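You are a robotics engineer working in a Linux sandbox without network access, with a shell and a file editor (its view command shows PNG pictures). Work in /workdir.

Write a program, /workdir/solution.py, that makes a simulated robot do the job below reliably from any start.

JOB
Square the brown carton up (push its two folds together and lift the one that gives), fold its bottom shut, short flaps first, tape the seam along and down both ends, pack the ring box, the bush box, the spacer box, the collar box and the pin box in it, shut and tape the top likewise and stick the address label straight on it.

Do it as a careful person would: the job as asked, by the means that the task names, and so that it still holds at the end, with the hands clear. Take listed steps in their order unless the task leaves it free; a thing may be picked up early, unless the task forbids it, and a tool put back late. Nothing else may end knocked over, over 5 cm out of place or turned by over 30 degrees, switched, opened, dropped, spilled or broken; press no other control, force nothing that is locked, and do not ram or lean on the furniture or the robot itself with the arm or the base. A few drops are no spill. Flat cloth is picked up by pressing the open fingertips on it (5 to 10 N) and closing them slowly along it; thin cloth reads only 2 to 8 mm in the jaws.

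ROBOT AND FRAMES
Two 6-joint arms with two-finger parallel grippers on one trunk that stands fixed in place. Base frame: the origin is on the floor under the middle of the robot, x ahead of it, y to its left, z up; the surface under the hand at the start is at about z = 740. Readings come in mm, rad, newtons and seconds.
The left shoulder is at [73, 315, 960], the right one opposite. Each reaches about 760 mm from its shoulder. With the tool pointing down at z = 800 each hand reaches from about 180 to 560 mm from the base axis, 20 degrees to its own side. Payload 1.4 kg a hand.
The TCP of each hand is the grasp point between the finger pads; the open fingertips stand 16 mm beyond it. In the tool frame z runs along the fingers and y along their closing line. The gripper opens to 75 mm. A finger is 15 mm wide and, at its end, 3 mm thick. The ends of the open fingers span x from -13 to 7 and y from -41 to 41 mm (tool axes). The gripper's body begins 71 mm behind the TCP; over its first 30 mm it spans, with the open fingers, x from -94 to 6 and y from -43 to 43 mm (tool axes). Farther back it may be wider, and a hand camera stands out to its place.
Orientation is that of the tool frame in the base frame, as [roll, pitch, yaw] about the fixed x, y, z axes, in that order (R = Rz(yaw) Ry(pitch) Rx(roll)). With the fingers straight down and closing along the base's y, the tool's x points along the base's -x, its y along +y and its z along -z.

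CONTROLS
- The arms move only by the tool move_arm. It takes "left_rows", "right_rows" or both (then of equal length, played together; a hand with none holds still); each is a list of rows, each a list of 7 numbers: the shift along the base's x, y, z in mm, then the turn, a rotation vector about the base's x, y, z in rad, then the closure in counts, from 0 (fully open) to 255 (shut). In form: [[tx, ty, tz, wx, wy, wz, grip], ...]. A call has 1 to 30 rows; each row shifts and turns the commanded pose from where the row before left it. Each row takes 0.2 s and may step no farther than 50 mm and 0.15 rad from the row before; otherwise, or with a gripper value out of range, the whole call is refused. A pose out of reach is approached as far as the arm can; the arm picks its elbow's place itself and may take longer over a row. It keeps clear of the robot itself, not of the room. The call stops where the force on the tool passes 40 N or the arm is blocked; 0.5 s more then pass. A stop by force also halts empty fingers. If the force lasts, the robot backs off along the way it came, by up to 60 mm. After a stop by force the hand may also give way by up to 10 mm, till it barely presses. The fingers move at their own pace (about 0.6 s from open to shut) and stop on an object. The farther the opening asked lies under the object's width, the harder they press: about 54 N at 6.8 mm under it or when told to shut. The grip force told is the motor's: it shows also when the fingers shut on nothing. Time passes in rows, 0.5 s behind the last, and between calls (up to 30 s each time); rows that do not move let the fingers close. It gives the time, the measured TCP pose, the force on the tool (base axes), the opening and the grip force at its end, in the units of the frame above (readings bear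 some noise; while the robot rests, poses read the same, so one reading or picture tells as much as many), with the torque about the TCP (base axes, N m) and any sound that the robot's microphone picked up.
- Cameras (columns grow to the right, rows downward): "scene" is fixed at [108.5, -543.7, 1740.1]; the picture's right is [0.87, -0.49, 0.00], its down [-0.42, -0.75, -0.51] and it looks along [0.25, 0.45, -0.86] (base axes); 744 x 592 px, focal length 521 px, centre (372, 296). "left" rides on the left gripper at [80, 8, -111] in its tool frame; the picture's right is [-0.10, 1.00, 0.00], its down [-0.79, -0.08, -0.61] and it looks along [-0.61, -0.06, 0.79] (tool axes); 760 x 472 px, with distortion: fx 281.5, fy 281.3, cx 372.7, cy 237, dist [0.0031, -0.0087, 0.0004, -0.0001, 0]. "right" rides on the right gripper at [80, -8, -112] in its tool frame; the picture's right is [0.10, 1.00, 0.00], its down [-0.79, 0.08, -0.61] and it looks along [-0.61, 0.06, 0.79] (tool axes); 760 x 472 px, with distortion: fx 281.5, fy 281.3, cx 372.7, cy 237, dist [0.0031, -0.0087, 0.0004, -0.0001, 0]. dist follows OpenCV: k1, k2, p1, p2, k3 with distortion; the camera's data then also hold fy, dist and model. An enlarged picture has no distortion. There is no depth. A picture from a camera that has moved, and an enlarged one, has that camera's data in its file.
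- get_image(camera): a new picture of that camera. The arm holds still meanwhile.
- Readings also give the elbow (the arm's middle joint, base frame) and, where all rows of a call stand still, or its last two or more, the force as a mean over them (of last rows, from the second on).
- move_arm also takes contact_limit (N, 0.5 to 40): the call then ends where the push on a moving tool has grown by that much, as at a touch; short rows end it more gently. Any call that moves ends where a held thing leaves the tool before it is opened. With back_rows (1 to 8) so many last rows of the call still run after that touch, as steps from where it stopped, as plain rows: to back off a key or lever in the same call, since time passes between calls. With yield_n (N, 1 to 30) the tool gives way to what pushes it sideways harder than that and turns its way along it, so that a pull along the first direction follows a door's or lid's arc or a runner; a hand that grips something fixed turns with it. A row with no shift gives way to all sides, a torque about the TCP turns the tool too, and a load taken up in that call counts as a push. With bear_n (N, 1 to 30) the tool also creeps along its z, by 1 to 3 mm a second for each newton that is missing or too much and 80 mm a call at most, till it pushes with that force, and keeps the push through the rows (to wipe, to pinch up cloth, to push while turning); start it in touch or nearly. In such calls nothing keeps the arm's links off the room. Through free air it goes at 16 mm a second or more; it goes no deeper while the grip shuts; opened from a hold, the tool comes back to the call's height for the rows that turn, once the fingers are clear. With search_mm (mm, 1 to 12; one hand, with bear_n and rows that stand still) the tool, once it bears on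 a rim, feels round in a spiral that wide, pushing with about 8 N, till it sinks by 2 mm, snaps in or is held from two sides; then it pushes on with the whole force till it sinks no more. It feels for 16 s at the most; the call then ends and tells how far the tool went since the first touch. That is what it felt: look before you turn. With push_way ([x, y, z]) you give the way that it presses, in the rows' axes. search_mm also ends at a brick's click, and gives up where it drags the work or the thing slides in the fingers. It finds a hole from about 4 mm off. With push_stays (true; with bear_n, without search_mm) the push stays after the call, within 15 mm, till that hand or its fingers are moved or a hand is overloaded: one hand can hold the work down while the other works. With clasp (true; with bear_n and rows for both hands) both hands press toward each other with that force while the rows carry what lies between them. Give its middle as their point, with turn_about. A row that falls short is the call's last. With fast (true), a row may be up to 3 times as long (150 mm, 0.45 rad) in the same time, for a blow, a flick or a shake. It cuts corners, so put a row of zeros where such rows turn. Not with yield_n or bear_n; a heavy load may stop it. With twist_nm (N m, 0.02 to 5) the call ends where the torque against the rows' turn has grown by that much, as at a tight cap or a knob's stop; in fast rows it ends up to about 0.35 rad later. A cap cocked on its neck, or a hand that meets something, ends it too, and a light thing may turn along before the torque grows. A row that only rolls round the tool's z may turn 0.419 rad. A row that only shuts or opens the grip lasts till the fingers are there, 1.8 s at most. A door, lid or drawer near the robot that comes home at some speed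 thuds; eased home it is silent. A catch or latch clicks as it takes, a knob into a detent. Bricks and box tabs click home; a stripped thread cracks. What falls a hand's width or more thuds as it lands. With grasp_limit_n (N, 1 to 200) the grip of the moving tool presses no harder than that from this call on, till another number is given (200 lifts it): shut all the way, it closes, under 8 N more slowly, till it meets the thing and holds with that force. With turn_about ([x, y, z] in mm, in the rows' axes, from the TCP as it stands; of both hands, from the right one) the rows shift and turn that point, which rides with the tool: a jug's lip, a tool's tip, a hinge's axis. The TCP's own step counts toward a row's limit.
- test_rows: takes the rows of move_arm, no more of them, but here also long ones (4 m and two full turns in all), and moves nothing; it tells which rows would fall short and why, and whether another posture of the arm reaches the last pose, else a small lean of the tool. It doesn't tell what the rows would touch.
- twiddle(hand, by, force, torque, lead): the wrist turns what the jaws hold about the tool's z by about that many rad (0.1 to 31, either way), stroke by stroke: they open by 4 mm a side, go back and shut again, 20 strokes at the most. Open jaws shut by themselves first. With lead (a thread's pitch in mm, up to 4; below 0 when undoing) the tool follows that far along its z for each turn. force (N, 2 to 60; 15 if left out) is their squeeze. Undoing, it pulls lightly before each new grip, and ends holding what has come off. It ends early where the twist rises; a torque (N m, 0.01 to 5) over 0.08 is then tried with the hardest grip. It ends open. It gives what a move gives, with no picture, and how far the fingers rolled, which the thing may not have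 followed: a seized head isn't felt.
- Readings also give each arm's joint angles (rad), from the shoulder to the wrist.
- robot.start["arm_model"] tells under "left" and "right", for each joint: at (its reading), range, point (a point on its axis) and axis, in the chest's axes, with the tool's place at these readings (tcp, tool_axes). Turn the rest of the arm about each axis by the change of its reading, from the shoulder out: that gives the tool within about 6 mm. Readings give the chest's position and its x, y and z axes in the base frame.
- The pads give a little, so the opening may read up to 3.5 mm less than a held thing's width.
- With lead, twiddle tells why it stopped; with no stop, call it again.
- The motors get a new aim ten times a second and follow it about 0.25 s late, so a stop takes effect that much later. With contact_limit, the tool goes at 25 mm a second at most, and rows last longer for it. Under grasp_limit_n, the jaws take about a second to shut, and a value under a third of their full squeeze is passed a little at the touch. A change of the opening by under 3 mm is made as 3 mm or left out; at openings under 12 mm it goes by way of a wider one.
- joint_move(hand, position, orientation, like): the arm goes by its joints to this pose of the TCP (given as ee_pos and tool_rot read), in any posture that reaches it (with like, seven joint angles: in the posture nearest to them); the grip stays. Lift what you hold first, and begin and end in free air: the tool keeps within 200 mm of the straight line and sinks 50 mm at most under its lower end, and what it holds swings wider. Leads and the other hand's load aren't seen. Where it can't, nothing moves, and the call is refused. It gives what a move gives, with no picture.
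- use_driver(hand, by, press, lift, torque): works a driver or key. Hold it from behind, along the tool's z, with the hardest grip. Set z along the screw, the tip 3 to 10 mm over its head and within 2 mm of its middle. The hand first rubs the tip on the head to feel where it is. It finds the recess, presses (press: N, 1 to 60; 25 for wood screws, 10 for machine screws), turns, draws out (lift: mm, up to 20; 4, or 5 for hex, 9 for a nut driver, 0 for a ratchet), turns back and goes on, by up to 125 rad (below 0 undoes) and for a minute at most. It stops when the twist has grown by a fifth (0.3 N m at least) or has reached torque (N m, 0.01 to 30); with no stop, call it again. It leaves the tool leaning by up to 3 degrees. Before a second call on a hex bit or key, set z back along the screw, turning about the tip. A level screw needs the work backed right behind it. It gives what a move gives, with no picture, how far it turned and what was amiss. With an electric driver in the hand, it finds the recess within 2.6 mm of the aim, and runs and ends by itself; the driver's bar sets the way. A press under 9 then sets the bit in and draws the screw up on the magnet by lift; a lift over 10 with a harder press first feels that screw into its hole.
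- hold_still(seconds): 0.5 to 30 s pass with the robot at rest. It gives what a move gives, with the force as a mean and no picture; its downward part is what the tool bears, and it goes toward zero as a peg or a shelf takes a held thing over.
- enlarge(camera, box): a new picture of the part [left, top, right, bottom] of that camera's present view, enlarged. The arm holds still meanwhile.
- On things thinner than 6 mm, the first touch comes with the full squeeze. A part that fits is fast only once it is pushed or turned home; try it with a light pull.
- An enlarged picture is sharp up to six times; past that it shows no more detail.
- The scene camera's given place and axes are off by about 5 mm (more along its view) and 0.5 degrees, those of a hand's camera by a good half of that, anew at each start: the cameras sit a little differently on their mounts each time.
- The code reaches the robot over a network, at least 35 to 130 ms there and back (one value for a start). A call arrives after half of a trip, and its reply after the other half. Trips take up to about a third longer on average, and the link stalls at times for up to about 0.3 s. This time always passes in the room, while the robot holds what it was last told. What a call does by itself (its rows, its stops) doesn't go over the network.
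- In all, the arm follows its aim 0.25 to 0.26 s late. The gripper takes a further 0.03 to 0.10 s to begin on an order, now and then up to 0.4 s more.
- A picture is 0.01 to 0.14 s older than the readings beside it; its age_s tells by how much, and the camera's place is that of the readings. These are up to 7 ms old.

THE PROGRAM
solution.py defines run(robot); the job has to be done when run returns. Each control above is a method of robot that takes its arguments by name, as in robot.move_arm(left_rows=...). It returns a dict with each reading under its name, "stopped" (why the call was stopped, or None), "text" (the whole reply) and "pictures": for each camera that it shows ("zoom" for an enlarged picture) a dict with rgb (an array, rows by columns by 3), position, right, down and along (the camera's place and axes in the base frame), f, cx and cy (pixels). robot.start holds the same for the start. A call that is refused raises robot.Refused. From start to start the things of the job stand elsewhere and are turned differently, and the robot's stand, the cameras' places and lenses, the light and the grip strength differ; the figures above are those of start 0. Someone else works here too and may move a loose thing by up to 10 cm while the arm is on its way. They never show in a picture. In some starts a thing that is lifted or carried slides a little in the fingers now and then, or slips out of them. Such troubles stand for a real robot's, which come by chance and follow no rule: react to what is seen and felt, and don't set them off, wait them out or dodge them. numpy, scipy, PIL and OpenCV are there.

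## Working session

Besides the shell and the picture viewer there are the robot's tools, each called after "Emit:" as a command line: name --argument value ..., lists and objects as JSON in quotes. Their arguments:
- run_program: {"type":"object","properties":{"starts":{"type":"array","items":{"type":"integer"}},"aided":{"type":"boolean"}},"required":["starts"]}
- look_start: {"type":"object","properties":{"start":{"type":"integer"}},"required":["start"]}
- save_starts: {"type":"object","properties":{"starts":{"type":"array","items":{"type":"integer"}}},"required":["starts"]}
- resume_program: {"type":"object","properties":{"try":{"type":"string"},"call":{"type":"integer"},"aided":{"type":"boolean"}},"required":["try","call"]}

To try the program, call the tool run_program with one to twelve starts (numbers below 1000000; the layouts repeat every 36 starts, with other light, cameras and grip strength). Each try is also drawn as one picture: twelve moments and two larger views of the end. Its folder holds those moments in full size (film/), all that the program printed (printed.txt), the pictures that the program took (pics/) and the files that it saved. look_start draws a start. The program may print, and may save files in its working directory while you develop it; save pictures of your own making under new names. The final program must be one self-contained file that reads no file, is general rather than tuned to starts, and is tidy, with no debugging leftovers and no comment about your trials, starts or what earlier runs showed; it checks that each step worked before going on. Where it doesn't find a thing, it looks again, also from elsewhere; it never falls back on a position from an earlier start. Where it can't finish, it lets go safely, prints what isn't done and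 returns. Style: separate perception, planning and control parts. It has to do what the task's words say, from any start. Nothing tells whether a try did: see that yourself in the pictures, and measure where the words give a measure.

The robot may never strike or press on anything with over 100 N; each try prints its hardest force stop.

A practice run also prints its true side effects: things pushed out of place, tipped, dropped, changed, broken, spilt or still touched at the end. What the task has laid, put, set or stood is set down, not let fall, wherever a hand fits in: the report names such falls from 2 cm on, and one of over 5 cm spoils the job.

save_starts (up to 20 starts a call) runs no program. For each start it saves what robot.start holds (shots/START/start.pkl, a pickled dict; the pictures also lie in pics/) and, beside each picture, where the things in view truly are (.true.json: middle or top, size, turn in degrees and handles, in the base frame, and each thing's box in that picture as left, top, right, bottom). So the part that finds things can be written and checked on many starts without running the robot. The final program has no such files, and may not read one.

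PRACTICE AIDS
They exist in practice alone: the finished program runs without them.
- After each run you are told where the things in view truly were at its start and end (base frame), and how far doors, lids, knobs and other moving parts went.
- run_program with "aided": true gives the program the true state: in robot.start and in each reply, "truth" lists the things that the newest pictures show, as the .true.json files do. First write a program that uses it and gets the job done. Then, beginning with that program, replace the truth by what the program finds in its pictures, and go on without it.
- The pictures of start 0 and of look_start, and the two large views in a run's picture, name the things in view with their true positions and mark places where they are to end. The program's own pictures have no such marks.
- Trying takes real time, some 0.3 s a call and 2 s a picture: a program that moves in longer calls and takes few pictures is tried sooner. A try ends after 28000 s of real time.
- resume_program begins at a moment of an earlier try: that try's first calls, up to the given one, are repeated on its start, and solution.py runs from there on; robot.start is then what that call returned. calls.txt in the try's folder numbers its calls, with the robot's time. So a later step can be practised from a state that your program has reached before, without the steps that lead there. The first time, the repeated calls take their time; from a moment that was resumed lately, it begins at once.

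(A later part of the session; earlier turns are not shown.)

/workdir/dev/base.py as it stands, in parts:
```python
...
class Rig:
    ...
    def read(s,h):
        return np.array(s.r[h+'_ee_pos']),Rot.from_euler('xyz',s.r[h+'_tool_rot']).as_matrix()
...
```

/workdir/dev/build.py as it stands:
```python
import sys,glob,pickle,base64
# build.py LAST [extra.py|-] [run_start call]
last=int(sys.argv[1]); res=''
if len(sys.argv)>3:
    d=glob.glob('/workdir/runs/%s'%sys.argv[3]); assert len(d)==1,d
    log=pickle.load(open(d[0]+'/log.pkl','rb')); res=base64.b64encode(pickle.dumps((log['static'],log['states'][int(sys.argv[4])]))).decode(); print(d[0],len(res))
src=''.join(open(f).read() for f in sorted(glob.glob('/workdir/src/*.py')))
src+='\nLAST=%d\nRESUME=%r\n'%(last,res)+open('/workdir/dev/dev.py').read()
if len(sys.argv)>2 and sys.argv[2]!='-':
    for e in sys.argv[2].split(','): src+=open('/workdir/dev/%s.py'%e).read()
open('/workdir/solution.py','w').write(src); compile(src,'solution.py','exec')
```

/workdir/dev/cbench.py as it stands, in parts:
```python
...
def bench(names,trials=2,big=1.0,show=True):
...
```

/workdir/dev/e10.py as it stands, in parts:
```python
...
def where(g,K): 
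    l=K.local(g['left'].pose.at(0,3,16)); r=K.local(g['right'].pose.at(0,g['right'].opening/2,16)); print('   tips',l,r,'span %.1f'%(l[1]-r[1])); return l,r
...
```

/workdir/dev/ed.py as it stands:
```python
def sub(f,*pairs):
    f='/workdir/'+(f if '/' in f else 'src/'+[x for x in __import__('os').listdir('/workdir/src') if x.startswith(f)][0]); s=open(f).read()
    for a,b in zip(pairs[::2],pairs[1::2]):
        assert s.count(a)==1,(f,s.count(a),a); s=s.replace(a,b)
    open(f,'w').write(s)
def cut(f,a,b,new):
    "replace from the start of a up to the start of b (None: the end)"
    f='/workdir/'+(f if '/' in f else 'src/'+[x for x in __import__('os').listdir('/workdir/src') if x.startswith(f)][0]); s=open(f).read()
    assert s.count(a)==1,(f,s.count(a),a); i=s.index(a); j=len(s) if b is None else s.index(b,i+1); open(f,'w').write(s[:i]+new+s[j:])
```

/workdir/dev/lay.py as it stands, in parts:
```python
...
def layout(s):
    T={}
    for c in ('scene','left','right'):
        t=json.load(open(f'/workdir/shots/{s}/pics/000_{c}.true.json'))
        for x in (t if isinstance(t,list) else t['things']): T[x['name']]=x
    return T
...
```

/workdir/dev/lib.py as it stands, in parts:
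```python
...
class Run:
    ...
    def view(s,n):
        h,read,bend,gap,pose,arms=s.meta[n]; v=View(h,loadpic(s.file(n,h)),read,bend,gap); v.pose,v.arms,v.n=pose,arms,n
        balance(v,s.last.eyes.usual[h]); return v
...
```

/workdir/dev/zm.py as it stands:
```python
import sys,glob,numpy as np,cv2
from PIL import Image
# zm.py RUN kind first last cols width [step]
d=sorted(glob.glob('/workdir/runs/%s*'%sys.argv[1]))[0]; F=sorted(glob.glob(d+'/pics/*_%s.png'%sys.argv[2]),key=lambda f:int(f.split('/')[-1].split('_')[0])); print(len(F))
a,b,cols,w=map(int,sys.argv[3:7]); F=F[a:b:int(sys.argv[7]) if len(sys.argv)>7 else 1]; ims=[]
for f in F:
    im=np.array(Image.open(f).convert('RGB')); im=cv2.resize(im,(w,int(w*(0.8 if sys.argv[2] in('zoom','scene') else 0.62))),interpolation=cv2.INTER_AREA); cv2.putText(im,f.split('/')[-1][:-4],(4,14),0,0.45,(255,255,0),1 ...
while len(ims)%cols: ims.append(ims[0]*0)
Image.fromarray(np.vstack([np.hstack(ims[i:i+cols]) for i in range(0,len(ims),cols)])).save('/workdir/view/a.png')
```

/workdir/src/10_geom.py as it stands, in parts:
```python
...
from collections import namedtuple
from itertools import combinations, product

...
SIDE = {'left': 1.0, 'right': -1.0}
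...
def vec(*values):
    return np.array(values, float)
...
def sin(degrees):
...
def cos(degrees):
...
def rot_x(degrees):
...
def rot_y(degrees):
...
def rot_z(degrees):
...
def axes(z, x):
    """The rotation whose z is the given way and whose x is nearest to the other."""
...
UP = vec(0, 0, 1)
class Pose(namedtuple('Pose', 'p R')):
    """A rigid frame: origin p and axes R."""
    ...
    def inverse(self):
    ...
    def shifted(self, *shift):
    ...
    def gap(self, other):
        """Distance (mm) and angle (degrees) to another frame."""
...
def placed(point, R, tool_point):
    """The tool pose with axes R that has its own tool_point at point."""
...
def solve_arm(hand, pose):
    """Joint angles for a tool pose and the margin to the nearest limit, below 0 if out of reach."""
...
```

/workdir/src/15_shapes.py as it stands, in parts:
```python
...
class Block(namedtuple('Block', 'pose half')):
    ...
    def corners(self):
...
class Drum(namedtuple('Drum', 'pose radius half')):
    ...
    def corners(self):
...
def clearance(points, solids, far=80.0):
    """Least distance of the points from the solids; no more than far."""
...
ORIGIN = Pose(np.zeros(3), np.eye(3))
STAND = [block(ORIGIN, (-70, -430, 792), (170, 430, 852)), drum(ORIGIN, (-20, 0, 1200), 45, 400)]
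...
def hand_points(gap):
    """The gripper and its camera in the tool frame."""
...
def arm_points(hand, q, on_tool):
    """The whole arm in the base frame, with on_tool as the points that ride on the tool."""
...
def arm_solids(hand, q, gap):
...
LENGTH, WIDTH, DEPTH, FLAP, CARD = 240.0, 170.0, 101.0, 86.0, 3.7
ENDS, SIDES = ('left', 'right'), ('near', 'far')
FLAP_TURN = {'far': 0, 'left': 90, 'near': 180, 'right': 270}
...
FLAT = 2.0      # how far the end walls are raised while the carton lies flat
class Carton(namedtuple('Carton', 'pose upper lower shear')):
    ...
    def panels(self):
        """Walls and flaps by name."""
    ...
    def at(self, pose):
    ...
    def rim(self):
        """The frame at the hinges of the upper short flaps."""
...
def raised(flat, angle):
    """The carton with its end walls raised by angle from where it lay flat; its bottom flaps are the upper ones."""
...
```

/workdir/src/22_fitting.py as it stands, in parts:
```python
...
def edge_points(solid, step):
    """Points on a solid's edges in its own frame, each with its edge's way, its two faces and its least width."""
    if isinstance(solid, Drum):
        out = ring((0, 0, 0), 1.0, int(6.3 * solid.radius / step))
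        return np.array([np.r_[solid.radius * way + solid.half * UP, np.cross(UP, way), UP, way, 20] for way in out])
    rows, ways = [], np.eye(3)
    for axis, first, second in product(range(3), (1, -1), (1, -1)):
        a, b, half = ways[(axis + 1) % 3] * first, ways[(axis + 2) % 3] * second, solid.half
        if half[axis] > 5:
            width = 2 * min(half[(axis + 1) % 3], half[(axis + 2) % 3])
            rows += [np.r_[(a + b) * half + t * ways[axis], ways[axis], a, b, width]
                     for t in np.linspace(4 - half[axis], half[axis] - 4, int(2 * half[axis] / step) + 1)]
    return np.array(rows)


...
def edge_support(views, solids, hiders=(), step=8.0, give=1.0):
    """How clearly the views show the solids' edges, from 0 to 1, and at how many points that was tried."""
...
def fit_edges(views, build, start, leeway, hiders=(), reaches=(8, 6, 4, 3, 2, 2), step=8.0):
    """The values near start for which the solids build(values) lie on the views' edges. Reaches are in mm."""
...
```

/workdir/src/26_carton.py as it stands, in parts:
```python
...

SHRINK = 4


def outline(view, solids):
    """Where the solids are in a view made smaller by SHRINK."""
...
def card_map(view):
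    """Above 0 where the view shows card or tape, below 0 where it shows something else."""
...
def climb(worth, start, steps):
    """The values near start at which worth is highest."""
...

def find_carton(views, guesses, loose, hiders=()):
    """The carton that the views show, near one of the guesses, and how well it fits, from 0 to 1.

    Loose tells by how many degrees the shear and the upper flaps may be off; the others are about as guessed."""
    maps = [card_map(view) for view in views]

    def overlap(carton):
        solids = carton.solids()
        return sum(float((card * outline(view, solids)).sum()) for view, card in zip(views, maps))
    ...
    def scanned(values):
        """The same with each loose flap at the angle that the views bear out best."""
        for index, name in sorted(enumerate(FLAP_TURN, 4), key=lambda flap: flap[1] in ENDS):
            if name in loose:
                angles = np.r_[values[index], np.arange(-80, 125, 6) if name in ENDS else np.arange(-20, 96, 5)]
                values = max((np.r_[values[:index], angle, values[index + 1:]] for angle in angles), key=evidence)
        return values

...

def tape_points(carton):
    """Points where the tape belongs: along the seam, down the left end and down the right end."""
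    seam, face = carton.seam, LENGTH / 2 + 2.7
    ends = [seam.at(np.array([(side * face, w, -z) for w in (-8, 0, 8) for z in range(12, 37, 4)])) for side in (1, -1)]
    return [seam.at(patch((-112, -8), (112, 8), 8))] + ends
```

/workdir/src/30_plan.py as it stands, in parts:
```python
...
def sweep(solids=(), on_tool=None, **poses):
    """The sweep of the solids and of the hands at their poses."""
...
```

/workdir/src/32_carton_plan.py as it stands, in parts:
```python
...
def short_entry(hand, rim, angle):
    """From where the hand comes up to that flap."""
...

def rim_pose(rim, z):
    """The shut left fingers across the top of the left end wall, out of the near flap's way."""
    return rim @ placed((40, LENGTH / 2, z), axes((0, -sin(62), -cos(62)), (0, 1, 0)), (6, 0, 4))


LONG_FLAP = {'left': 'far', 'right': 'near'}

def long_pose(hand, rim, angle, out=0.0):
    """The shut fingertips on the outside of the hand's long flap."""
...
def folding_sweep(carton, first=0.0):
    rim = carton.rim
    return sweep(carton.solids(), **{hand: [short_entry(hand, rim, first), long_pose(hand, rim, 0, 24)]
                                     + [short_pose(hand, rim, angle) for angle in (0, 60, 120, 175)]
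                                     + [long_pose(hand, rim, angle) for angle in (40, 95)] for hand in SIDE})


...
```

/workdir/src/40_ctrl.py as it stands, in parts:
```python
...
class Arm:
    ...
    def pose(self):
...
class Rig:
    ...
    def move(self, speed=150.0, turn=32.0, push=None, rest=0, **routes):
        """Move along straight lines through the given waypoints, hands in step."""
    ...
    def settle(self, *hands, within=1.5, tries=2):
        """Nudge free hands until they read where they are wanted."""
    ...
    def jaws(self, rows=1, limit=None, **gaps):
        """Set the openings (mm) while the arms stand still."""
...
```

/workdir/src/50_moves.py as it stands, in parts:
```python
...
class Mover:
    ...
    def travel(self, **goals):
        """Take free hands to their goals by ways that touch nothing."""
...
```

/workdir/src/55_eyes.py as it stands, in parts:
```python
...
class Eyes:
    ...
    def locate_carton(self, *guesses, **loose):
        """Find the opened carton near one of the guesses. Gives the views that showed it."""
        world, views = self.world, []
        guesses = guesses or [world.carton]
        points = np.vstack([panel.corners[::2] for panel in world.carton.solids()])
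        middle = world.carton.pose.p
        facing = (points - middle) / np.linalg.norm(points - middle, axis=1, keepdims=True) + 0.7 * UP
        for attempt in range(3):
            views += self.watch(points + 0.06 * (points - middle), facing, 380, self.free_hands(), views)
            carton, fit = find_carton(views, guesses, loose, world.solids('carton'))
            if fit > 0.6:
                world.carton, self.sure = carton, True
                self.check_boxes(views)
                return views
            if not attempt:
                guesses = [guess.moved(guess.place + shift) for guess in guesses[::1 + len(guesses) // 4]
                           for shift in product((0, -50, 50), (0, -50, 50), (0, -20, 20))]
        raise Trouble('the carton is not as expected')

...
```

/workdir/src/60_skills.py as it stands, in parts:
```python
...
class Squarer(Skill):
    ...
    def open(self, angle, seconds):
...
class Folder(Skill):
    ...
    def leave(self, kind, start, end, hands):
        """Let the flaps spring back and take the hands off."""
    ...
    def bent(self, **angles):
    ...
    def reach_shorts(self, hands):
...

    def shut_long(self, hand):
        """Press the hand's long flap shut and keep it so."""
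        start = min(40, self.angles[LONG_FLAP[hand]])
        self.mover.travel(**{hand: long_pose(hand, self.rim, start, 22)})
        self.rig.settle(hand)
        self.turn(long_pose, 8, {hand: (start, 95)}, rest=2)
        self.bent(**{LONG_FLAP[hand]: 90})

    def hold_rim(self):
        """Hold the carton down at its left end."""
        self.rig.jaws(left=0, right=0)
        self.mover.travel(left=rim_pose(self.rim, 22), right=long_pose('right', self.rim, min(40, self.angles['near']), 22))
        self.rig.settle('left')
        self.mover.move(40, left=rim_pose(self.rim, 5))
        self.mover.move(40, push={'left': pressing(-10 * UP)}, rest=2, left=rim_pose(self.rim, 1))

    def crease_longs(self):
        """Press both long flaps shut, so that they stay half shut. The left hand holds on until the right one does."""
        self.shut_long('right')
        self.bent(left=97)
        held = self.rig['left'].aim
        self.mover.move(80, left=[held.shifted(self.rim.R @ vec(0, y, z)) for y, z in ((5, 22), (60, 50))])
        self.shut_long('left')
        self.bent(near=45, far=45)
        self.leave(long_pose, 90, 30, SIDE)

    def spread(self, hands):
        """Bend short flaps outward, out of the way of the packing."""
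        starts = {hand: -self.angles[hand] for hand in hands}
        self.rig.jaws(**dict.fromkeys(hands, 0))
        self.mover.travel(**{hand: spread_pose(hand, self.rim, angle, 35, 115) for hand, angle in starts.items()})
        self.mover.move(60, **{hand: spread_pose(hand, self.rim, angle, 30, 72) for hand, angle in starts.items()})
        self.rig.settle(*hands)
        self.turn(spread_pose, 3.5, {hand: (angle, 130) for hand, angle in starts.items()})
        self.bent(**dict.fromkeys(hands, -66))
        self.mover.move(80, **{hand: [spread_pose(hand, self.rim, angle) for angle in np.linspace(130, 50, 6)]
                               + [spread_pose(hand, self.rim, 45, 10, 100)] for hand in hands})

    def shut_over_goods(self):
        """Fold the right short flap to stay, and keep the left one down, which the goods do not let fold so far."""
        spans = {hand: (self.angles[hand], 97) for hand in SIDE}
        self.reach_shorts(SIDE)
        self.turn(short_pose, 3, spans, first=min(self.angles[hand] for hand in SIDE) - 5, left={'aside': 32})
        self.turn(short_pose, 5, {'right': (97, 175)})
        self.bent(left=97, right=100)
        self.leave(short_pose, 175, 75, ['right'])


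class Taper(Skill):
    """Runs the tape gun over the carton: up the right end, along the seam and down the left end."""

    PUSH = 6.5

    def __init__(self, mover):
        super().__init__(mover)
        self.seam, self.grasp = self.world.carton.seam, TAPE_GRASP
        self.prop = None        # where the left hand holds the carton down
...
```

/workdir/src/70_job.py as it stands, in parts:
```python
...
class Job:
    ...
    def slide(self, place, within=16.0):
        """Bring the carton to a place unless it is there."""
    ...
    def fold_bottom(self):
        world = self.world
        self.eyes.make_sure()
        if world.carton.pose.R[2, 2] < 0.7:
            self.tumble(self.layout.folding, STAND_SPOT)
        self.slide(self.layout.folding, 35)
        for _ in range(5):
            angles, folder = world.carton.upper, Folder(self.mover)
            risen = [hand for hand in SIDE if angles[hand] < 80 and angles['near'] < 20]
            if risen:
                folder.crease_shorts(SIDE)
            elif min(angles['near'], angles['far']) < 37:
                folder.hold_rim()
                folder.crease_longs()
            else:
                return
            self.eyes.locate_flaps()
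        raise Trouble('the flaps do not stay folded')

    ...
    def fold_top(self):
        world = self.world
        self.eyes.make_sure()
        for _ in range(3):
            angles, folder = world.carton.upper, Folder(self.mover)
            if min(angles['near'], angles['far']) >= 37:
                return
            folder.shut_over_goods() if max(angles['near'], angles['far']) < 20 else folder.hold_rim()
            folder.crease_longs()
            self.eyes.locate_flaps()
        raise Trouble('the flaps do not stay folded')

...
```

```bash
cd /workdir; cat > /tmp/e.py <<'EOF'
exec(open('/workdir/dev/ed.py').read())
sub('10', "from itertools import", "from copy import copy\nfrom functools import lru_cache\nfrom itertools import")
sub('22', '''    rows, ways = [], np.eye(3)
    for axis, first, second in product(range(3), (1, -1), (1, -1)):
        a, b, half = ways[(axis + 1) % 3] * first, ways[(axis + 2) % 3] * second, solid.half
''', '''    return block_edge_points(tuple(solid.half), step)


@lru_cache(None)
def block_edge_points(half, step):
    rows, ways = [], np.eye(3)
    for axis, first, second in product(range(3), (1, -1), (1, -1)):
        a, b = ways[(axis + 1) % 3] * first, ways[(axis + 2) % 3] * second
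''')
cut('26', "def find_carton(", "def tape_points(", '''def aligned(view, solids, hiders):
    """The view with its camera moved by the little that puts the solids on its edges."""
    def moved(values):
        turn = rot_x(values[3]) @ rot_y(values[4]) @ rot_z(values[5])
        return Pose(view.pose.p + values[:3] - turn @ view.pose.p, turn)

    def build(values):
        return [solid._replace(pose=moved(values) @ solid.pose) for solid in solids]

    out = copy(view)
    out.pose = moved(fit_edges([view], build, np.zeros(6), (2.5, 2.5, 2.5, 0.5, 0.5, 0.5), hiders, (5, 3, 2), 16.0)).inverse() @ view.pose
    return out


def find_carton(views, guesses, loose, hiders=()):
    """The carton that the views show, near one of the guesses, and how well it fits, from 0 to 1.

    Loose tells by how many degrees the shear and the upper flaps may be off; the others are about as guessed."""
    maps = [card_map(view) for view in views]

    def overlap(carton):
        solids = carton.solids()
        return sum(float((card * outline(view, solids)).sum()) for view, card in zip(views, maps))

    guess = max(guesses, key=overlap)
    start = np.r_[guess.place, guess.shear, [guess.upper[name] for name in FLAP_TURN], 0, 0, 0]
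    leeway = np.r_[25, 25, 8, [loose.get(name, 1.5) for name in ('shear', *FLAP_TURN)], 1.5, 0.5, 0.5]

    def build(values):
        carton = guess._replace(shear=max(values[3], FLAT - 90)).moved(values[:3]).bent(**dict(zip(FLAP_TURN, values[4:8])))
        return carton.at(Pose(carton.pose.p + values[8] * UP, rot_x(values[9]) @ rot_y(values[10]) @ carton.pose.R))

    def refined(views, values):
        return fit_edges(views, lambda values: build(values).solids(), values, leeway, hiders, (6, 4, 3, 2), 12.0)

    def scanned(views, values):
        """The same values with each loose flap at the angle that the views bear out best."""
        def evidence(trial):
            carton = build(trial)
            support, count = edge_support(views, carton.solids(), (), 16.0, 2.0)
            return (support - 0.55) * count + 0.05 * overlap(carton) - 0.05 * np.abs(trial - start)[4:8].sum()

        for name in SIDES + ENDS:
            index = 4 + list(FLAP_TURN).index(name)
            if name in loose and (name in SIDES or min(values[4], values[6]) < 25):
                angles = np.r_[values[index], np.arange(-80, 125, 8) if name in ENDS else np.arange(-12, 96, 6)]
                values = max((np.r_[values[:index], angle, values[index + 1:]] for angle in angles), key=evidence)
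        return values

    steps = np.r_[10, 10, 4, np.where(leeway[3:8] > 2, leeway[3:8] / 2, 0), 0, 0, 0]
    values = climb(lambda values: overlap(build(values)) - 3 * (((values - start) / leeway) ** 2).sum(), start, steps)
    for _ in range(3):
        values = refined(views, values)
        sharper = [aligned(view, build(values).solids(), hiders) for view in views]
        before, values = values, scanned(sharper, values)
        if np.abs(values - before).max() < 7:
            break
    carton = build(refined(sharper, values))
    inside = np.concatenate([card[outline(view, carton.solids()) > 0] for view, card in zip(views, maps)])
    brown = (inside > 0).sum() / (np.count_nonzero(inside) + 50)
    return carton, min(edge_support(sharper, carton.solids(), hiders, 12.0)[0] / 0.75, brown)


''')
EOF
python3 /tmp/e.py; cat > /tmp/b.py <<'EOF'
exec(open('/workdir/dev/cbench.py').read()); bench(sys.argv[1:])
EOF
export OMP_NUM_THREADS=1 OPENBLAS_NUM_THREADS=1; time (python3 /tmp/b.py 063_start6 063_start0 > /tmp/o1 & python3 /tmp/b.py 063_start1 063_start20 067_start1; wait; cat /tmp/o1)
```

```text
3_start1 [204, 205] [8.4 6.5 5.7] [-11.5  10.1   2.1   4.7] true [93.3 93.7 19.7 30.4] 0.80
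3_start1 [215, 216] [16.4 18.9 11.6] [-2.7 -3.9  4.   4.6] true [93.3 93.7 41.6 43.8] 0.59
3_start1 [215, 216] [16.4 18.9 11.6] [21.  -3.2  4.5 47.2] true [93.3 93.7 41.6 43.8] 0.57
3_start20 [274, 275] [10.1  6.4  2.6] [ 5.3 -2.6  2.   4.2] true [102.7 103.3  36.   34.3] 0.64
7_start1 [204, 205] [ 0.2  0.9 -1.4] [-24.9 -14.9  -1.4   2.6] true [93.4 93.8  4.8 37.8] 0.95
7_start1 [204, 205] [ 1.2 -4.1 -0.4] [-10.8 -27.8  -7.    1.8] true [93.4 93.8  4.8 37.8] 0.91
7_start1 [237, 238] [ 3.4 -0.7  0.1] [ 1.3 -0.8 30.3  3. ] true [93.4 93.6  3.9 31.3] 0.64
7_start1 [237, 238] [ 3.9 -0.5  0.2] [ 1.1 -1.1 23.3  2.7] true [93.4 93.6  3.9 31.3] 0.64
7_start1 [275, 276] [4.7 2.1 1.7] [-90.4   1.   13.8   4.6] true [93.2 94.6  3.5 42.3] 0.87
7_start1 [287, 288] [ 3.4  1.7 -0.2] [-24.   -9.6  -0.1  -0.4] true [92.9 93.6  3.5 42.1] 0.96
7_start1 [372, 373] [2.  3.2 0.1] [-87.3 -47.1 -12.5   0.2] true [92.6 93.   4.6 33.2] 0.84
7_start1 [372, 373] [ 3.1  2.7 -0.2] [ 0.8 24.6  0.2  0.9] true [92.6 93.   4.6 33.2] 0.83
n 36 place ok 0.8888888888888888 all ok 0.6666666666666666 bad accepted(0.8) 7 good rejected 0 cpu 1.5
3_start6 [249, 250] [7.7 0.6 1.9] [-2.3  2.9 13.3  4.7] true [92.7 92.6 48.1 48.7] 0.86
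3_start6 [249, 250] [8.3 1.  2.1] [20.   2.9 13.6  4.9] true [92.7 92.6 48.1 48.7] 0.80
3_start0 [194, 195] [ 1.9 -0.6  0.8] [ 0.5 -2.5 21.6  2. ] true [92.7 92.5 19.9 27. ] 0.89
3_start0 [205, 206] [ 0.7 -0.5 -0.4] [ 1.7  2.1  5.4 -9. ] true [92.6 92.4 21.9 27.4] 0.83
3_start0 [227, 228] [ 2.5 11.6  7. ] [ 0.7 16.5  3.9  2.6] true [92.5 92.3 25.6 49.1] 0.76
3_start0 [309, 310] [ 1.7  0.3 -0.1] [ 1.8 21.5  1.3  1.2] true [92.3 92.1 27.5 53.1] 0.76
3_start0 [309, 310] [1.8 0.5 0.1] [-11.1   0.1   1.5   1.5] true [92.3 92.1 27.5 53.1] 0.77
3_start0 [391, 392] [ 1.2 -0.3 -0.4] [  1.8 -17.7 -15.    2.9] true [92.  91.9 23.8 49.8] 0.87
n 28 place ok 0.9642857142857143 all ok 0.7857142857142857 bad accepted(0.8) 5 good rejected 2 cpu 1.2
real	0m53.754s
user	1m26.901s
sys	0m0.471s
```

```bash
cd /workdir; cat > /tmp/e.py <<'EOF'
exec(open('/workdir/dev/ed.py').read())
sub('26', '''            if name in loose and (name in SIDES or min(values[4], values[6]) < 25):
                angles = np.r_[values[index], np.arange(-80, 125, 8) if name in ENDS else np.arange(-12, 96, 6)]
''', '''            if name in loose:
                covered = name in ENDS and max(values[4], values[6]) > 28
                angles = [max(90, values[index])] if covered else np.r_[values[index], FLAP_ANGLES[name]]
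''', "SHRINK = 4\n", "SHRINK = 4\nFLAP_ANGLES = {**dict.fromkeys(ENDS, np.arange(-80, 125, 8)), **dict.fromkeys(SIDES, np.arange(-12, 96, 6))}\n")
sub('55', "points = np.vstack([panel.corners[::2] for panel in world.carton.solids()])",
"points = np.vstack([panel.corners[:4] for name, panel in world.carton.panels().items() for _ in range(1 + 2 * ('upper' in name))])",
"facing, 380, self", "facing, 410, self", "if fit > 0.6:", "if fit > 0.78 - 0.08 * attempt:")
EOF
python3 /tmp/e.py; python3 dev/build.py 5 x1 063_start1 194
```

```text
/workdir/runs/063_start1 117608
```

Emit:
resume_program --try "063_start1" --call 194 --aided true

```text
start 1: the program ran to its end; ended at 460 s after 71 calls; force stops 0; side effects: none; picture: runs/068_start1/film.png
truly, at the start (base frame, mm): brown carton middle [441.0, 65.0, 742.0], turned -90.0 degrees; ring box middle [463.0, 315.0, 760.0], turned 2.0 degrees; brown carton inside top [397.0, 65.0, 828.0], turned -90.0 degrees; bush box middle [372.0, 427.0, 757.0], turned 162.0 degrees; spacer box middle [546.0, 300.0, 755.0], turned 70.0 degrees; collar box middle [467.0, 410.0, 756.0], turned 5.0 degrees; pin box middle [531.0, -488.0, 754.0], turned 36.0 degrees; address label middle [664.0, 286.0, 815.0], turned -88.0 degrees; brown carton back bottom flap middle [347.0, -105.0, 752.0], turned to 0.0 degrees (shut 90.0, open 0.0); brown carton front bottom flap middle [347.0, 65.0, 742.0], turned to 0.0 degrees (shut 90.0, open 0.0); brown carton right bottom flap middle [350.0, -140.0, 745.0], turned to -0.0 degrees (shut 90.0, open 0.0); brown carton left bottom flap middle [352.0, 100.0, 749.0], turned to 0.0 degrees (shut 90.0, open 0.0); brown carton back wall middle [440.0, -105.0, 752.0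], turned to 178.0 degrees (shut 90.0, open 0.0); brown carton left wall middle [441.0, 100.0, 749.0], turned to 2.0 degrees (shut 90.0, open 0.0); brown carton back top flap middle [534.0, -106.0, 752.0], turned to 0.0 degrees (shut 90.0, open 0.0); brown carton front top flap middle [535.0, 64.0, 742.0], turned to 0.0 degrees (shut 90.0, open 0.0)
truly, at the end (base frame, mm): brown carton middle [521.0, 85.0, 876.0], turned -32.0 degrees; ring box middle [376.0, 533.0, 760.0], turned 1.0 degrees; brown carton inside top [566.0, 159.0, 921.0], turned -32.0 degrees; bush box middle [372.0, 427.0, 757.0], turned 162.0 degrees; spacer box middle [546.0, 303.0, 755.0], turned 67.0 degrees; collar box middle [467.0, 410.0, 756.0], turned 5.0 degrees; pin box middle [531.0, -488.0, 754.0], turned 36.0 degrees; address label middle [664.0, 286.0, 815.0], turned -88.0 degrees; brown carton left bottom flap middle [501.0, 197.0, 920.0], turned to 94.3 degrees (shut 90.0, open 0.0); brown carton left wall middle [465.0, 221.0, 876.0], turned to 87.7 degrees (shut 90.0, open 0.0); brown carton back bottom flap middle [599.0, 200.0, 954.0], turned to 52.3 degrees (shut 90.0, open 0.0); brown carton front bottom flap middle [521.0, 86.0, 970.0], turned to 1.3 degrees (shut 90.0, open 0.0); brown carton back wall middle [617.0, 229.0, 876.0], turned to 92.3 degrees (shut 90.0, open 0.0); brown carton left top flap middle [466.0, 221.0, 787.0], turned to 1.0 degrees (shut 90.0, open 0.0); brown carton right bottom flap middle [637.0, 117.0, 920.0], turned to 93.8 degrees (shut 90.0, open 0.0); brown carton back top flap middle [616.0, 228.0, 783.0], turned to 2.3 degrees (shut 90.0, open 0.0)
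truly, parts that move: brown carton back bottom flap turns from 90 (shut) to 0 (open) degrees: 0 at the start, -1.7 to 90.4 on the way, 52.3 at the end; brown carton front bottom flap turns from 90 (shut) to 0 (open) degrees: 0 at the start, -1.5 to 4.9 on the way, 1.3 at the end; brown carton right bottom flap turns from 90 (shut) to 0 (open) degrees: -0 at the start, -0 to 103.2 on the way, 93.8 at the end; brown carton left bottom flap turns from 90 (shut) to 0 (open) degrees: 0 at the start, 0 to 131.7 on the way, 94.3 at the end; brown carton back wall turns from 90 (shut) to 0 (open) degrees: 178 at the start, 87.9 to 178 on the way, 92.3 at the end; brown carton left wall turns from 90 (shut) to 0 (open) degrees: 2 at the start, 2 to 92.1 on the way, 87.7 at the end; brown carton back top flap turns from 90 (shut) to 0 (open) degrees: 0 at the start, 0 to 2.3 on the way, 2.3 at the end; brown carton front top flap turns from 90 (shut) to 0 (open) degrees: 0 at the start, -1.5 to 0.4 on the way, 0.4 at the end
fold the bottom shut: stopped in row 13 (right hand): the arm was blocked (forearm on something outside); the commanded pose is now the measured one
fold the bottom shut: the right hand cannot clasp the carton
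fold the bottom shut: the right hand cannot clasp the carton
fold the bottom shut: the right hand cannot clasp the carton
FAILED fold the bottom shut
```

```bash
cd /workdir; cut -c1-250 runs/068_start1/trace.txt | head -24; python3 dev/zm.py 068_start1 zoom 0 3 2 600
```

```text
 194     0s layout [450 -35   0] [420  25   0] [ 445 -100   32] [440 -25   0] [410   0   0] [445 -90  32] [ 410. -420.  769.]
 194     0s == 3 fold the bottom shut
 194     0s > hold_rim
 200   364s > shut_long right
 204   369s       # b[140.7  71.   16.7] l[  7.5 141.9  -3.1] bb=-2 fb=5 lb=132 rb=93 ft=-1 lt=1 bw=92 lw=88 L [ 45.2 119.2 -21.6] R [-37.3 -32.  -26.9]
 205   372s > shut_long left
 210   380s       # b[127.2 129.3   0.5] l[ -1.3 200.1  -1.3] r[101.  -21.2   0.2] bb=86 fb=-2 lb=93 rb=103 ft=-0 bw=88 lw=92 rw=92 L [  8.6  26.8 -20. ] R [-37.1 -32.2 -29.1]
 215   387s carton [481.9 113.   25.7] z 877 up 1.00 shear -1.8 l=90 r=105 n=-3 f=43 fit 0.94 moved [61.2 90.7 24.9] err [-0.5  2.8  0.8] | bb=44 fb=-2 lb=93 rb=94 lt=1 bw=92 lw=88 rw=88 0.6s
 215   387s > hold_rim
 221   397s > shut_long right
 222   398s   !! reach right [461.4  74.  969.9] [ 32.9  64.9  13.8  86.3  41.4 -79.1] -3.3
 224   401s       # b[135.6  28.9   1.3] l[ 12.5 118.4  -0.5] r[  92.3 -111.4    0.5] bb=43 fb=3 lb=118 rb=94 lt=1 bw=92 lw=88 rw=88 L [ 50.  110.3  -3.6] R [-10.6 -21.9  50. ]
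 225   403s > shut_long left
 230   410s       # b[133.4  31.1   1.2] l[ 11.2 120.2  -0.6] bb=65 fb=3 lb=107 rb=94 ft=-1 lt=1 bw=91 lw=89 L [  6.   27.6 -20.3] R [-20.9 -23.6  22.4]
 230   410s   !! reach right [469.8  78.  943.3] [ 32.5  68.8  13.8  90.2  40.4 -79.4] -20.3
 231   413s   !! reach right [ 474.6   -8.8 1046.6] [ 23.9  54.7  14.7  96.7  40.3 -92.2] -8.7
 235   417s carton [512.9 134.8  41.7] z 877 up 1.00 shear -0.0 l=92 r=89 n=6 f=33 fit 0.59 moved [31.  21.8 16. ] err [-12.8  -3.5   1.5] | bb=44 fb=1 lb=95 rb=94 lt=1 bw=92 lw=88 rw=88 0.8s
 239   422s carton [527.6 138.6  44.7] z 875 up 1.00 shear -2.7 l=95 r=104 n=-1 f=43 fit 0.83 moved [45.7 25.6 19. ] err [ 2.   0.2 -0.5] | bb=44 fb=1 lb=95 rb=94 ft=-1 bw=92 lw=88 rw=88 1.4s
 239   422s > hold_rim
 240   424s   !! reach right [ 394.6    4.6 1056.6] [ 38.   38.8  34.5  88.   67.4 -46.5] 0.0
 245   434s > shut_long right
 245   434s   !! reach right [ 454.6   33.3 1000.4] [  27.6   62.    13.8  101.9   35.7 -117.1] -13.9
 248   438s   !! reach right [ 481.1   54.4 1006.9] [  28.4   63.    13.8   99.9   35.7 -115.9] -20.9
 249   441s   !! stopped stopped in row 13 (right hand): the arm was blocked (forearm on something outside); the commanded pose is now the measured one ('left', array([-1. , -0.2,  0.7]), array([ 9.7,  1.3, 12.9])) ('right', array([-20.9, -12.3,  -8.
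4
```

View /workdir/view/a.png

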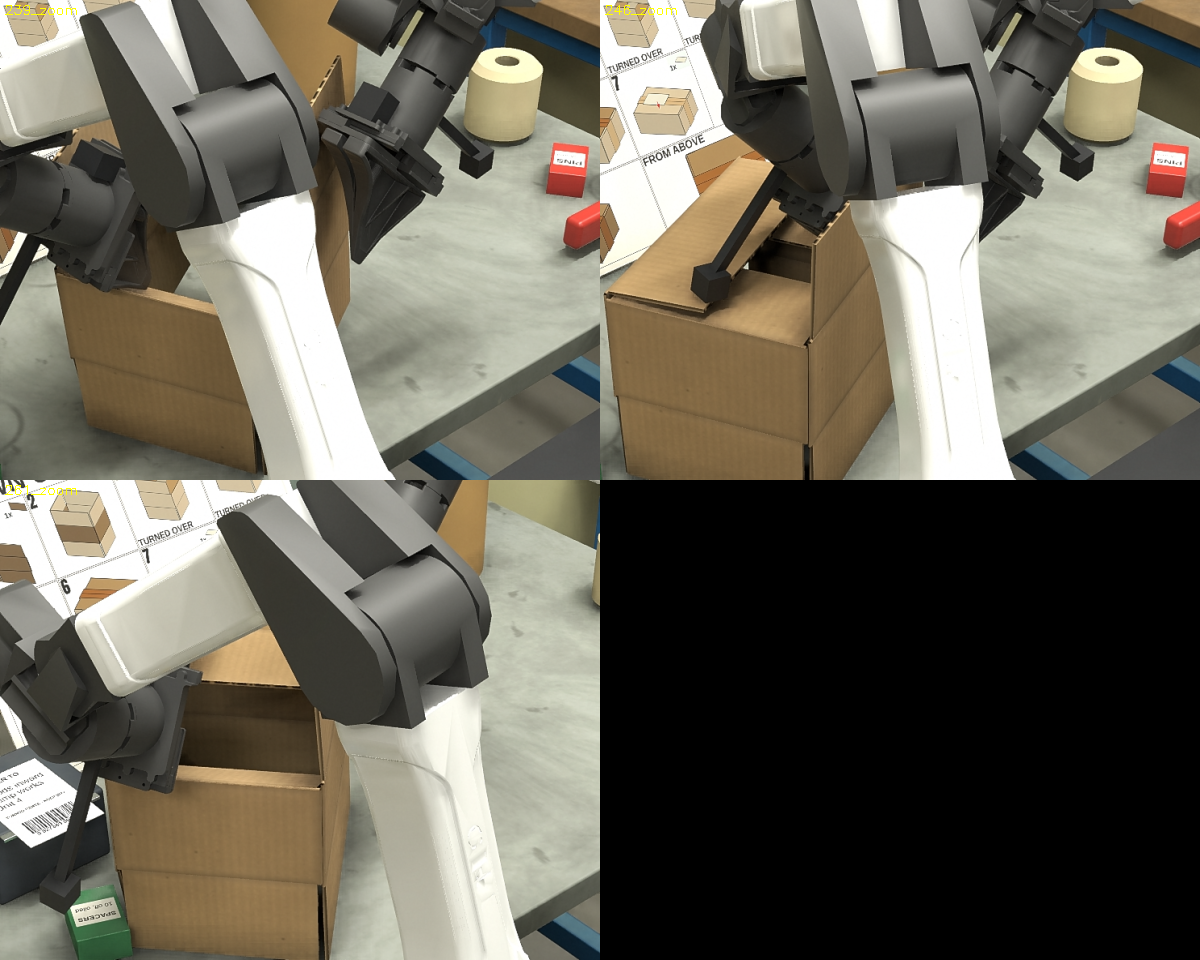

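```bash
cd /workdir; cat > /tmp/p5.py <<'EOF'
exec(open('/workdir/dev/lib.py').read())
lying=raised(ORIGIN,90); standing=lying.moved(lying.place,90)
on=hand_points(0); body=on[on[:,2]<-5]
out=[]
for yaw,lean,xdir in product((0,20,35,50),(25,35,45),((0,-1,0),(1,-1,0),(-1,-1,0))):
    r=[]
    for place in ((340,0,0),(420,25,0),(460,25,0)):
        c=standing.moved(vec(*place)).bent(left=95,right=95); rim=c.rim
        R=axes(rot_z(-yaw)@rot_y(-lean)@vec(0,sin(50),-cos(50)),xdir)
        p=rim@placed((-WIDTH/2-3,0,CARD+12),R,(3,0,16)); q,m=solve_arm('right',p)
        ql=solve_arm('left',long_pose('left',rim,95))[0]
        r.append((clearance(p.at(body),c.solids()),m,clearance(arm_points('right',q,on),STAND+arm_solids('left',ql,0))))
    r=np.array(r).min(0); out.append((min(2*r[0],r[1],r[2]/2),yaw,lean,xdir,r,p.gap(long_pose('right',rim,0))[1]))
for o in sorted(out,key=lambda o:-o[0])[:8]: print(o)
EOF
python3 /tmp/p5.py
```

```text
(np.float64(23.159028648651145), 20, 45, (1, -1, 0), array([12.8, 23.2, 49.8]), 52.28902353765189)
(np.float64(22.231225856999785), 35, 25, (1, -1, 0), array([11.1, 33.1, 45.2]), 51.46312223681957)
(np.float64(21.593879521044457), 20, 45, (0, -1, 0), array([10.8, 26.1, 55.2]), 35.16304436491527)
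(np.float64(20.497639785635343), 35, 45, (-1, -1, 0), array([12.9, 37.5, 41. ]), 43.184556512741466)
(np.float64(19.94330994316219), 20, 35, (1, -1, 0), array([10. , 24.9, 65.9]), 49.26195486565536)
(np.float64(19.85103126561699), 50, 35, (-1, -1, 0), array([ 9.9, 36.8, 39.8]), 48.77507705414212)
(np.float64(18.459889768711875), 35, 25, (0, -1, 0), array([ 9.2, 37. , 54.1]), 32.09511790213297)
(np.float64(17.99385891827378), 35, 35, (0, -1, 0), array([12.2, 37. , 36. ]), 38.84133291565668)
```

```bash
cd /workdir; cat > /tmp/e.py <<'EOF'
exec(open('/workdir/dev/ed.py').read())
cut('32', "def rim_pose(", "LONG_FLAP = {", '''def backing_pose(rim, out):
    """The right fingertips at the near flap's hinge, to back the carton."""
    fingers = rot_z(-35) @ rot_y(-35) @ vec(0, sin(50), -cos(50))
    return rim @ placed((-WIDTH / 2 - out, 0, CARD + 8), axes(fingers, (0, -1, 0)), (3, 0, 16))


''')
cut('60', "    def shut_long(", "    def spread(", '''    def shut_long(self, hand):
        """Press the hand's long flap shut and keep it so."""
        start = min(40, self.angles[LONG_FLAP[hand]])
        self.mover.travel(**{hand: long_pose(hand, self.rim, start, 20)})
        self.rig.settle(hand)
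        self.turn(long_pose, 8, {hand: (start, 95)}, rest=2)
        self.bent(**{LONG_FLAP[hand]: 90})

    def leave_longs(self):
        self.bent(near=48, far=48)
        self.leave(long_pose, 90, 30, SIDE)

    def crease_longs(self):
        """Press both long flaps shut, so that they stay half shut. One hand backs the carton while the other pushes."""
        self.rig.jaws(left=0, right=0)
        self.mover.travel(left=long_pose('left', self.rim, min(40, self.angles['far']), 20), right=backing_pose(self.rim, 24))
        self.mover.move(50, right=backing_pose(self.rim, 4))
        self.rig.settle('right')
        self.shut_long('left')
        self.mover.move(80, right=backing_pose(self.rim, 24))
        self.shut_long('right')
        self.leave_longs()

''')
cut('60', "    def shut_over_goods(", "class Taper(", '''    def shut_over_goods(self):
        """Fold the right short flap to stay, and hold the left one down until a long flap lies over it."""
        spans = {hand: (self.angles[hand], 97) for hand in SIDE}
        self.reach_shorts(SIDE)
        self.turn(short_pose, 3, spans, first=min(self.angles[hand] for hand in SIDE) - 5, left={'aside': 32})
        self.turn(short_pose, 5, {'right': (97, 175)})
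        self.bent(left=97, right=100)
        self.leave(short_pose, 175, 75, ['right'])
        self.shut_long('right')
        held = self.rig['left'].aim
        self.mover.move(80, left=[held.shifted(self.rim.R @ vec(0, y, z)) for y, z in ((15, 14), (110, 45))])
        self.shut_long('left')
        self.leave_longs()


''')
sub('70', "                folder.hold_rim()\n", "", '''            folder.shut_over_goods() if max(angles['near'], angles['far']) < 20 else folder.hold_rim()
            folder.crease_longs()
''', '''            folder.shut_over_goods() if max(angles['near'], angles['far']) < 20 else folder.crease_longs()
''', '''        self.slide(self.layout.folding, 35)
        for _ in range(5):
''', '''        for _ in range(5):
            self.slide(self.layout.folding, 35)
''', '''        for _ in range(3):
            angles, folder''', '''        for _ in range(3):
            self.slide(self.layout.packing, 35)
            angles, folder''')
sub('32', "    return sweep(carton.solids(), **{hand: [short_entry(", "    return sweep(right=[backing_pose(rim, 24)]) | sweep(carton.solids(), **{hand: [short_entry(")
sub('dev/dev.py', "hold_rim ", "")
EOF
python3 /tmp/e.py; python3 dev/build.py 5 x1 063_start1 194
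```

```text
/workdir/runs/063_start1 117608
```

Emit:
resume_program --try "063_start1" --call 194 --aided true

```text
start 1: the program ran to its end; ended at 1590 s after 727 calls; force stops 0; side effects: none; picture: runs/069_start1/film.png
truly, at the start (base frame, mm): brown carton middle [441.0, 65.0, 742.0], turned -90.0 degrees; ring box middle [463.0, 315.0, 760.0], turned 2.0 degrees; brown carton inside top [397.0, 65.0, 828.0], turned -90.0 degrees; bush box middle [372.0, 427.0, 757.0], turned 162.0 degrees; spacer box middle [546.0, 300.0, 755.0], turned 70.0 degrees; collar box middle [467.0, 410.0, 756.0], turned 5.0 degrees; pin box middle [531.0, -488.0, 754.0], turned 36.0 degrees; address label middle [664.0, 286.0, 815.0], turned -88.0 degrees; brown carton back bottom flap middle [347.0, -105.0, 752.0], turned to 0.0 degrees (shut 90.0, open 0.0); brown carton front bottom flap middle [347.0, 65.0, 742.0], turned to 0.0 degrees (shut 90.0, open 0.0); brown carton right bottom flap middle [350.0, -140.0, 745.0], turned to -0.0 degrees (shut 90.0, open 0.0); brown carton left bottom flap middle [352.0, 100.0, 749.0], turned to 0.0 degrees (shut 90.0, open 0.0); brown carton back wall middle [440.0, -105.0, 752.0], turned to 178.0 degrees (shut 90.0, open 0.0); brown carton left wall middle [441.0, 100.0, 749.0], turned to 2.0 degrees (shut 90.0, open 0.0); brown carton back top flap middle [534.0, -106.0, 752.0], turned to 0.0 degrees (shut 90.0, open 0.0); brown carton front top flap middle [535.0, 64.0, 742.0], turned to 0.0 degrees (shut 90.0, open 0.0)
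truly, at the end (base frame, mm): brown carton middle [408.0, 30.0, 876.0], turned -82.0 degrees; ring box middle [376.0, 533.0, 760.0], turned 1.0 degrees; brown carton inside top [494.0, 42.0, 921.0], turned -82.0 degrees; bush box middle [372.0, 427.0, 757.0], turned 162.0 degrees; spacer box middle [546.0, 300.0, 755.0], turned 70.0 degrees; collar box middle [467.0, 410.0, 756.0], turned 5.0 degrees; pin box middle [531.0, -488.0, 754.0], turned 36.0 degrees; address label middle [664.0, 286.0, 815.0], turned -88.0 degrees; brown carton front bottom flap middle [409.0, 31.0, 970.0], turned to 0.8 degrees (shut 90.0, open 0.0); brown carton left bottom flap middle [482.0, 117.0, 920.0], turned to 94.4 degrees (shut 90.0, open 0.0); brown carton right bottom flap middle [507.0, -39.0, 921.0], turned to 93.4 degrees (shut 90.0, open 0.0); brown carton right wall middle [511.0, -82.0, 876.0], turned to 87.7 degrees (shut 90.0, open 0.0); brown carton left wall middle [478.0, 160.0, 876.0], turned to 87.7 degrees (shut 90.0, open 0.0); brown carton back bottom flap middle [547.0, 43.0, 953.0], turned to 53.5 degrees (shut 90.0, open 0.0); brown carton right top flap middle [511.0, -82.0, 786.0], turned to 0.1 degrees (shut 90.0, open 0.0); brown carton left top flap middle [478.0, 159.0, 786.0], turned to 1.0 degrees (shut 90.0, open 0.0)
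truly, parts that move: brown carton back bottom flap turns from 90 (shut) to 0 (open) degrees: 0 at the start, -1.5 to 90.5 on the way, 53.5 at the end; brown carton front bottom flap turns from 90 (shut) to 0 (open) degrees: 0 at the start, -1.3 to 8.7 on the way, 0.8 at the end; brown carton right bottom flap turns from 90 (shut) to 0 (open) degrees: -0 at the start, -0 to 94.2 on the way, 93.4 at the end; brown carton left bottom flap turns from 90 (shut) to 0 (open) degrees: 0 at the start, 0 to 100.9 on the way, 94.4 at the end; brown carton back wall turns from 90 (shut) to 0 (open) degrees: 178 at the start, 87.9 to 178 on the way, 92.3 at the end; brown carton left wall turns from 90 (shut) to 0 (open) degrees: 2 at the start, 2 to 92.1 on the way, 87.7 at the end; brown carton back top flap turns from 90 (shut) to 0 (open) degrees: 0 at the start, 0 to 4.2 on the way, 4.1 at the end; brown carton front top flap turns from 90 (shut) to 0 (open) degrees: 0 at the start, -7.5 to 1.2 on the way, -1 at the end
fold the bottom shut: the flaps do not stay folded
fold the bottom shut: the flaps do not stay folded
fold the bottom shut: the flaps do not stay folded
fold the bottom shut: the flaps do not stay folded
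FAILED fold the bottom shut
```

```bash
cd /workdir; cut -c1-220 runs/069_start1/trace.txt | head -22; python3 dev/zm.py 069_start1 zoom 0 3 2 600
```

```text
 194     0s layout [450 -35   0] [420  25   0] [ 445 -100   32] [440 -25   0] [410   0   0] [445 -90  32] [ 410. -420.  769.]
 194     0s == 3 fold the bottom shut
 199   364s > shut_long left
 204   370s       # b[84.4 -0.8 -0. ] l[ -4.  123.1  -1.3] r[  -1.2 -120.    -1.1] bb=90 fb=0 lb=93 rb=94 ft=1 bw=92 lw=88 rw=88 L [26.1 14.5  7.1] R [-89.2   4.2  13.2]
 205   372s > shut_long right
 210   380s       # b[152.   27.7   0.9] l[ 44.3 135.1  -0.6] r[  88.2 -104.9    0.1] bb=53 fb=8 lb=99 rb=94 ft=-6 bw=92 lw=88 rw=88 L [ 21.3  26.7 -21.3] R [-13.6 -17.1  26.2]
 215   386s carton [480.4  40.1  11.2] z 878 up 1.00 shear -1.8 l=94 r=100 n=0 f=52 fit 0.90 moved [59.7 17.8 10.5]  | bb=53 fb=1 lb=94 rb=94 lt=1 rt=0 lw=88 rw=88 0.8s
 215   386s > carry  (0, 15) 11.0
 228   408s carton [421.3  21.9  -0.5] z 877 up 1.00 shear -0.2 l=94 r=100 n=0 f=53 fit 0.84 moved [ 1.3 -3.1 -0.5]  | bb=53 fb=1 lb=93 rb=94 lt=1 rt=0 lw=90 rw=90 0.3s
 232   420s > shut_long left
 237   426s       # b[83.8 -0.6  0.7] l[ -2.2 121.4  -0.6] r[  -2.2 -122.6   -1. ] bb=90 fb=1 lb=94 rb=94 ft=0 bw=90 lw=90 rw=90 L [26.1  9.9  7.5] R [-90.    2.6  11.6]
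 238   428s > shut_long right
 243   436s       # b[153.8  26.4   1.9] l[ 45.8 134.4   0.2] r[  89.8 -105.6    0.6] bb=54 fb=7 lb=99 rb=94 ft=-5 bw=92 lw=88 rw=88 L [ 20.7  25.6 -21.4] R [-13.1 -17.8  27. ]
 248   443s carton [482.   38.2  10.3] z 878 up 1.00 shear -3.3 l=94 r=100 n=-2 f=55 fit 0.91 moved [60.8 16.3 10.9]  | bb=54 fb=0 lb=94 rb=94 lt=1 rt=0 lw=88 rw=88 0.9s
 248   443s > carry  (0, 15) 11.0
 263   469s carton [423.1  23.9  -0.9] z 878 up 1.00 shear -0.9 l=94 r=101 n=-1 f=53 fit 0.82 moved [ 3.1 -1.1 -0.9]  | bb=53 fb=0 lb=93 rb=94 lt=1 rt=0 lw=91 rw=91 0.3s
 268   484s > shut_long left
 272   489s       # b[85.  -1.  -0.2] l[ -0.9 120.3  -2.1] r[  -3.1 -123.7   -1.2] bb=90 fb=0 lb=94 rb=94 ft=-0 bw=89 lw=91 rw=91 L [24.9 10.6  6.9] R [-89.7   4.2  12.2]
 273   490s > shut_long right
 278   498s       # b[153.7  27.5   0.8] l[ 45.  134.7  -1.4] r[  89.7 -105.     0.2] bb=54 fb=7 lb=99 rb=93 ft=-4 bw=92 lw=88 rw=88 L [ 20.8  26.3 -21.4] R [-12.3 -17.7  27.2]
 283   505s carton [478.7  39.5   4.9] z 878 up 1.00 shear -1.9 l=94 r=99 n=5 f=48 fit 0.76 moved [55.6 15.6  5.8]  | bb=54 fb=0 lb=94 rb=93 ft=-1 rt=0 lw=88 rw=88 0.8s
 287   509s carton [487.2  42.7   9.3] z 876 up 1.00 shear -2.9 l=92 r=98 n=-2 f=53 fit 0.94 moved [64.1 18.8 10.3]  | bb=54 fb=0 lb=94 rb=93 lt=1 lw=88 rw=88 0.9s
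40
```

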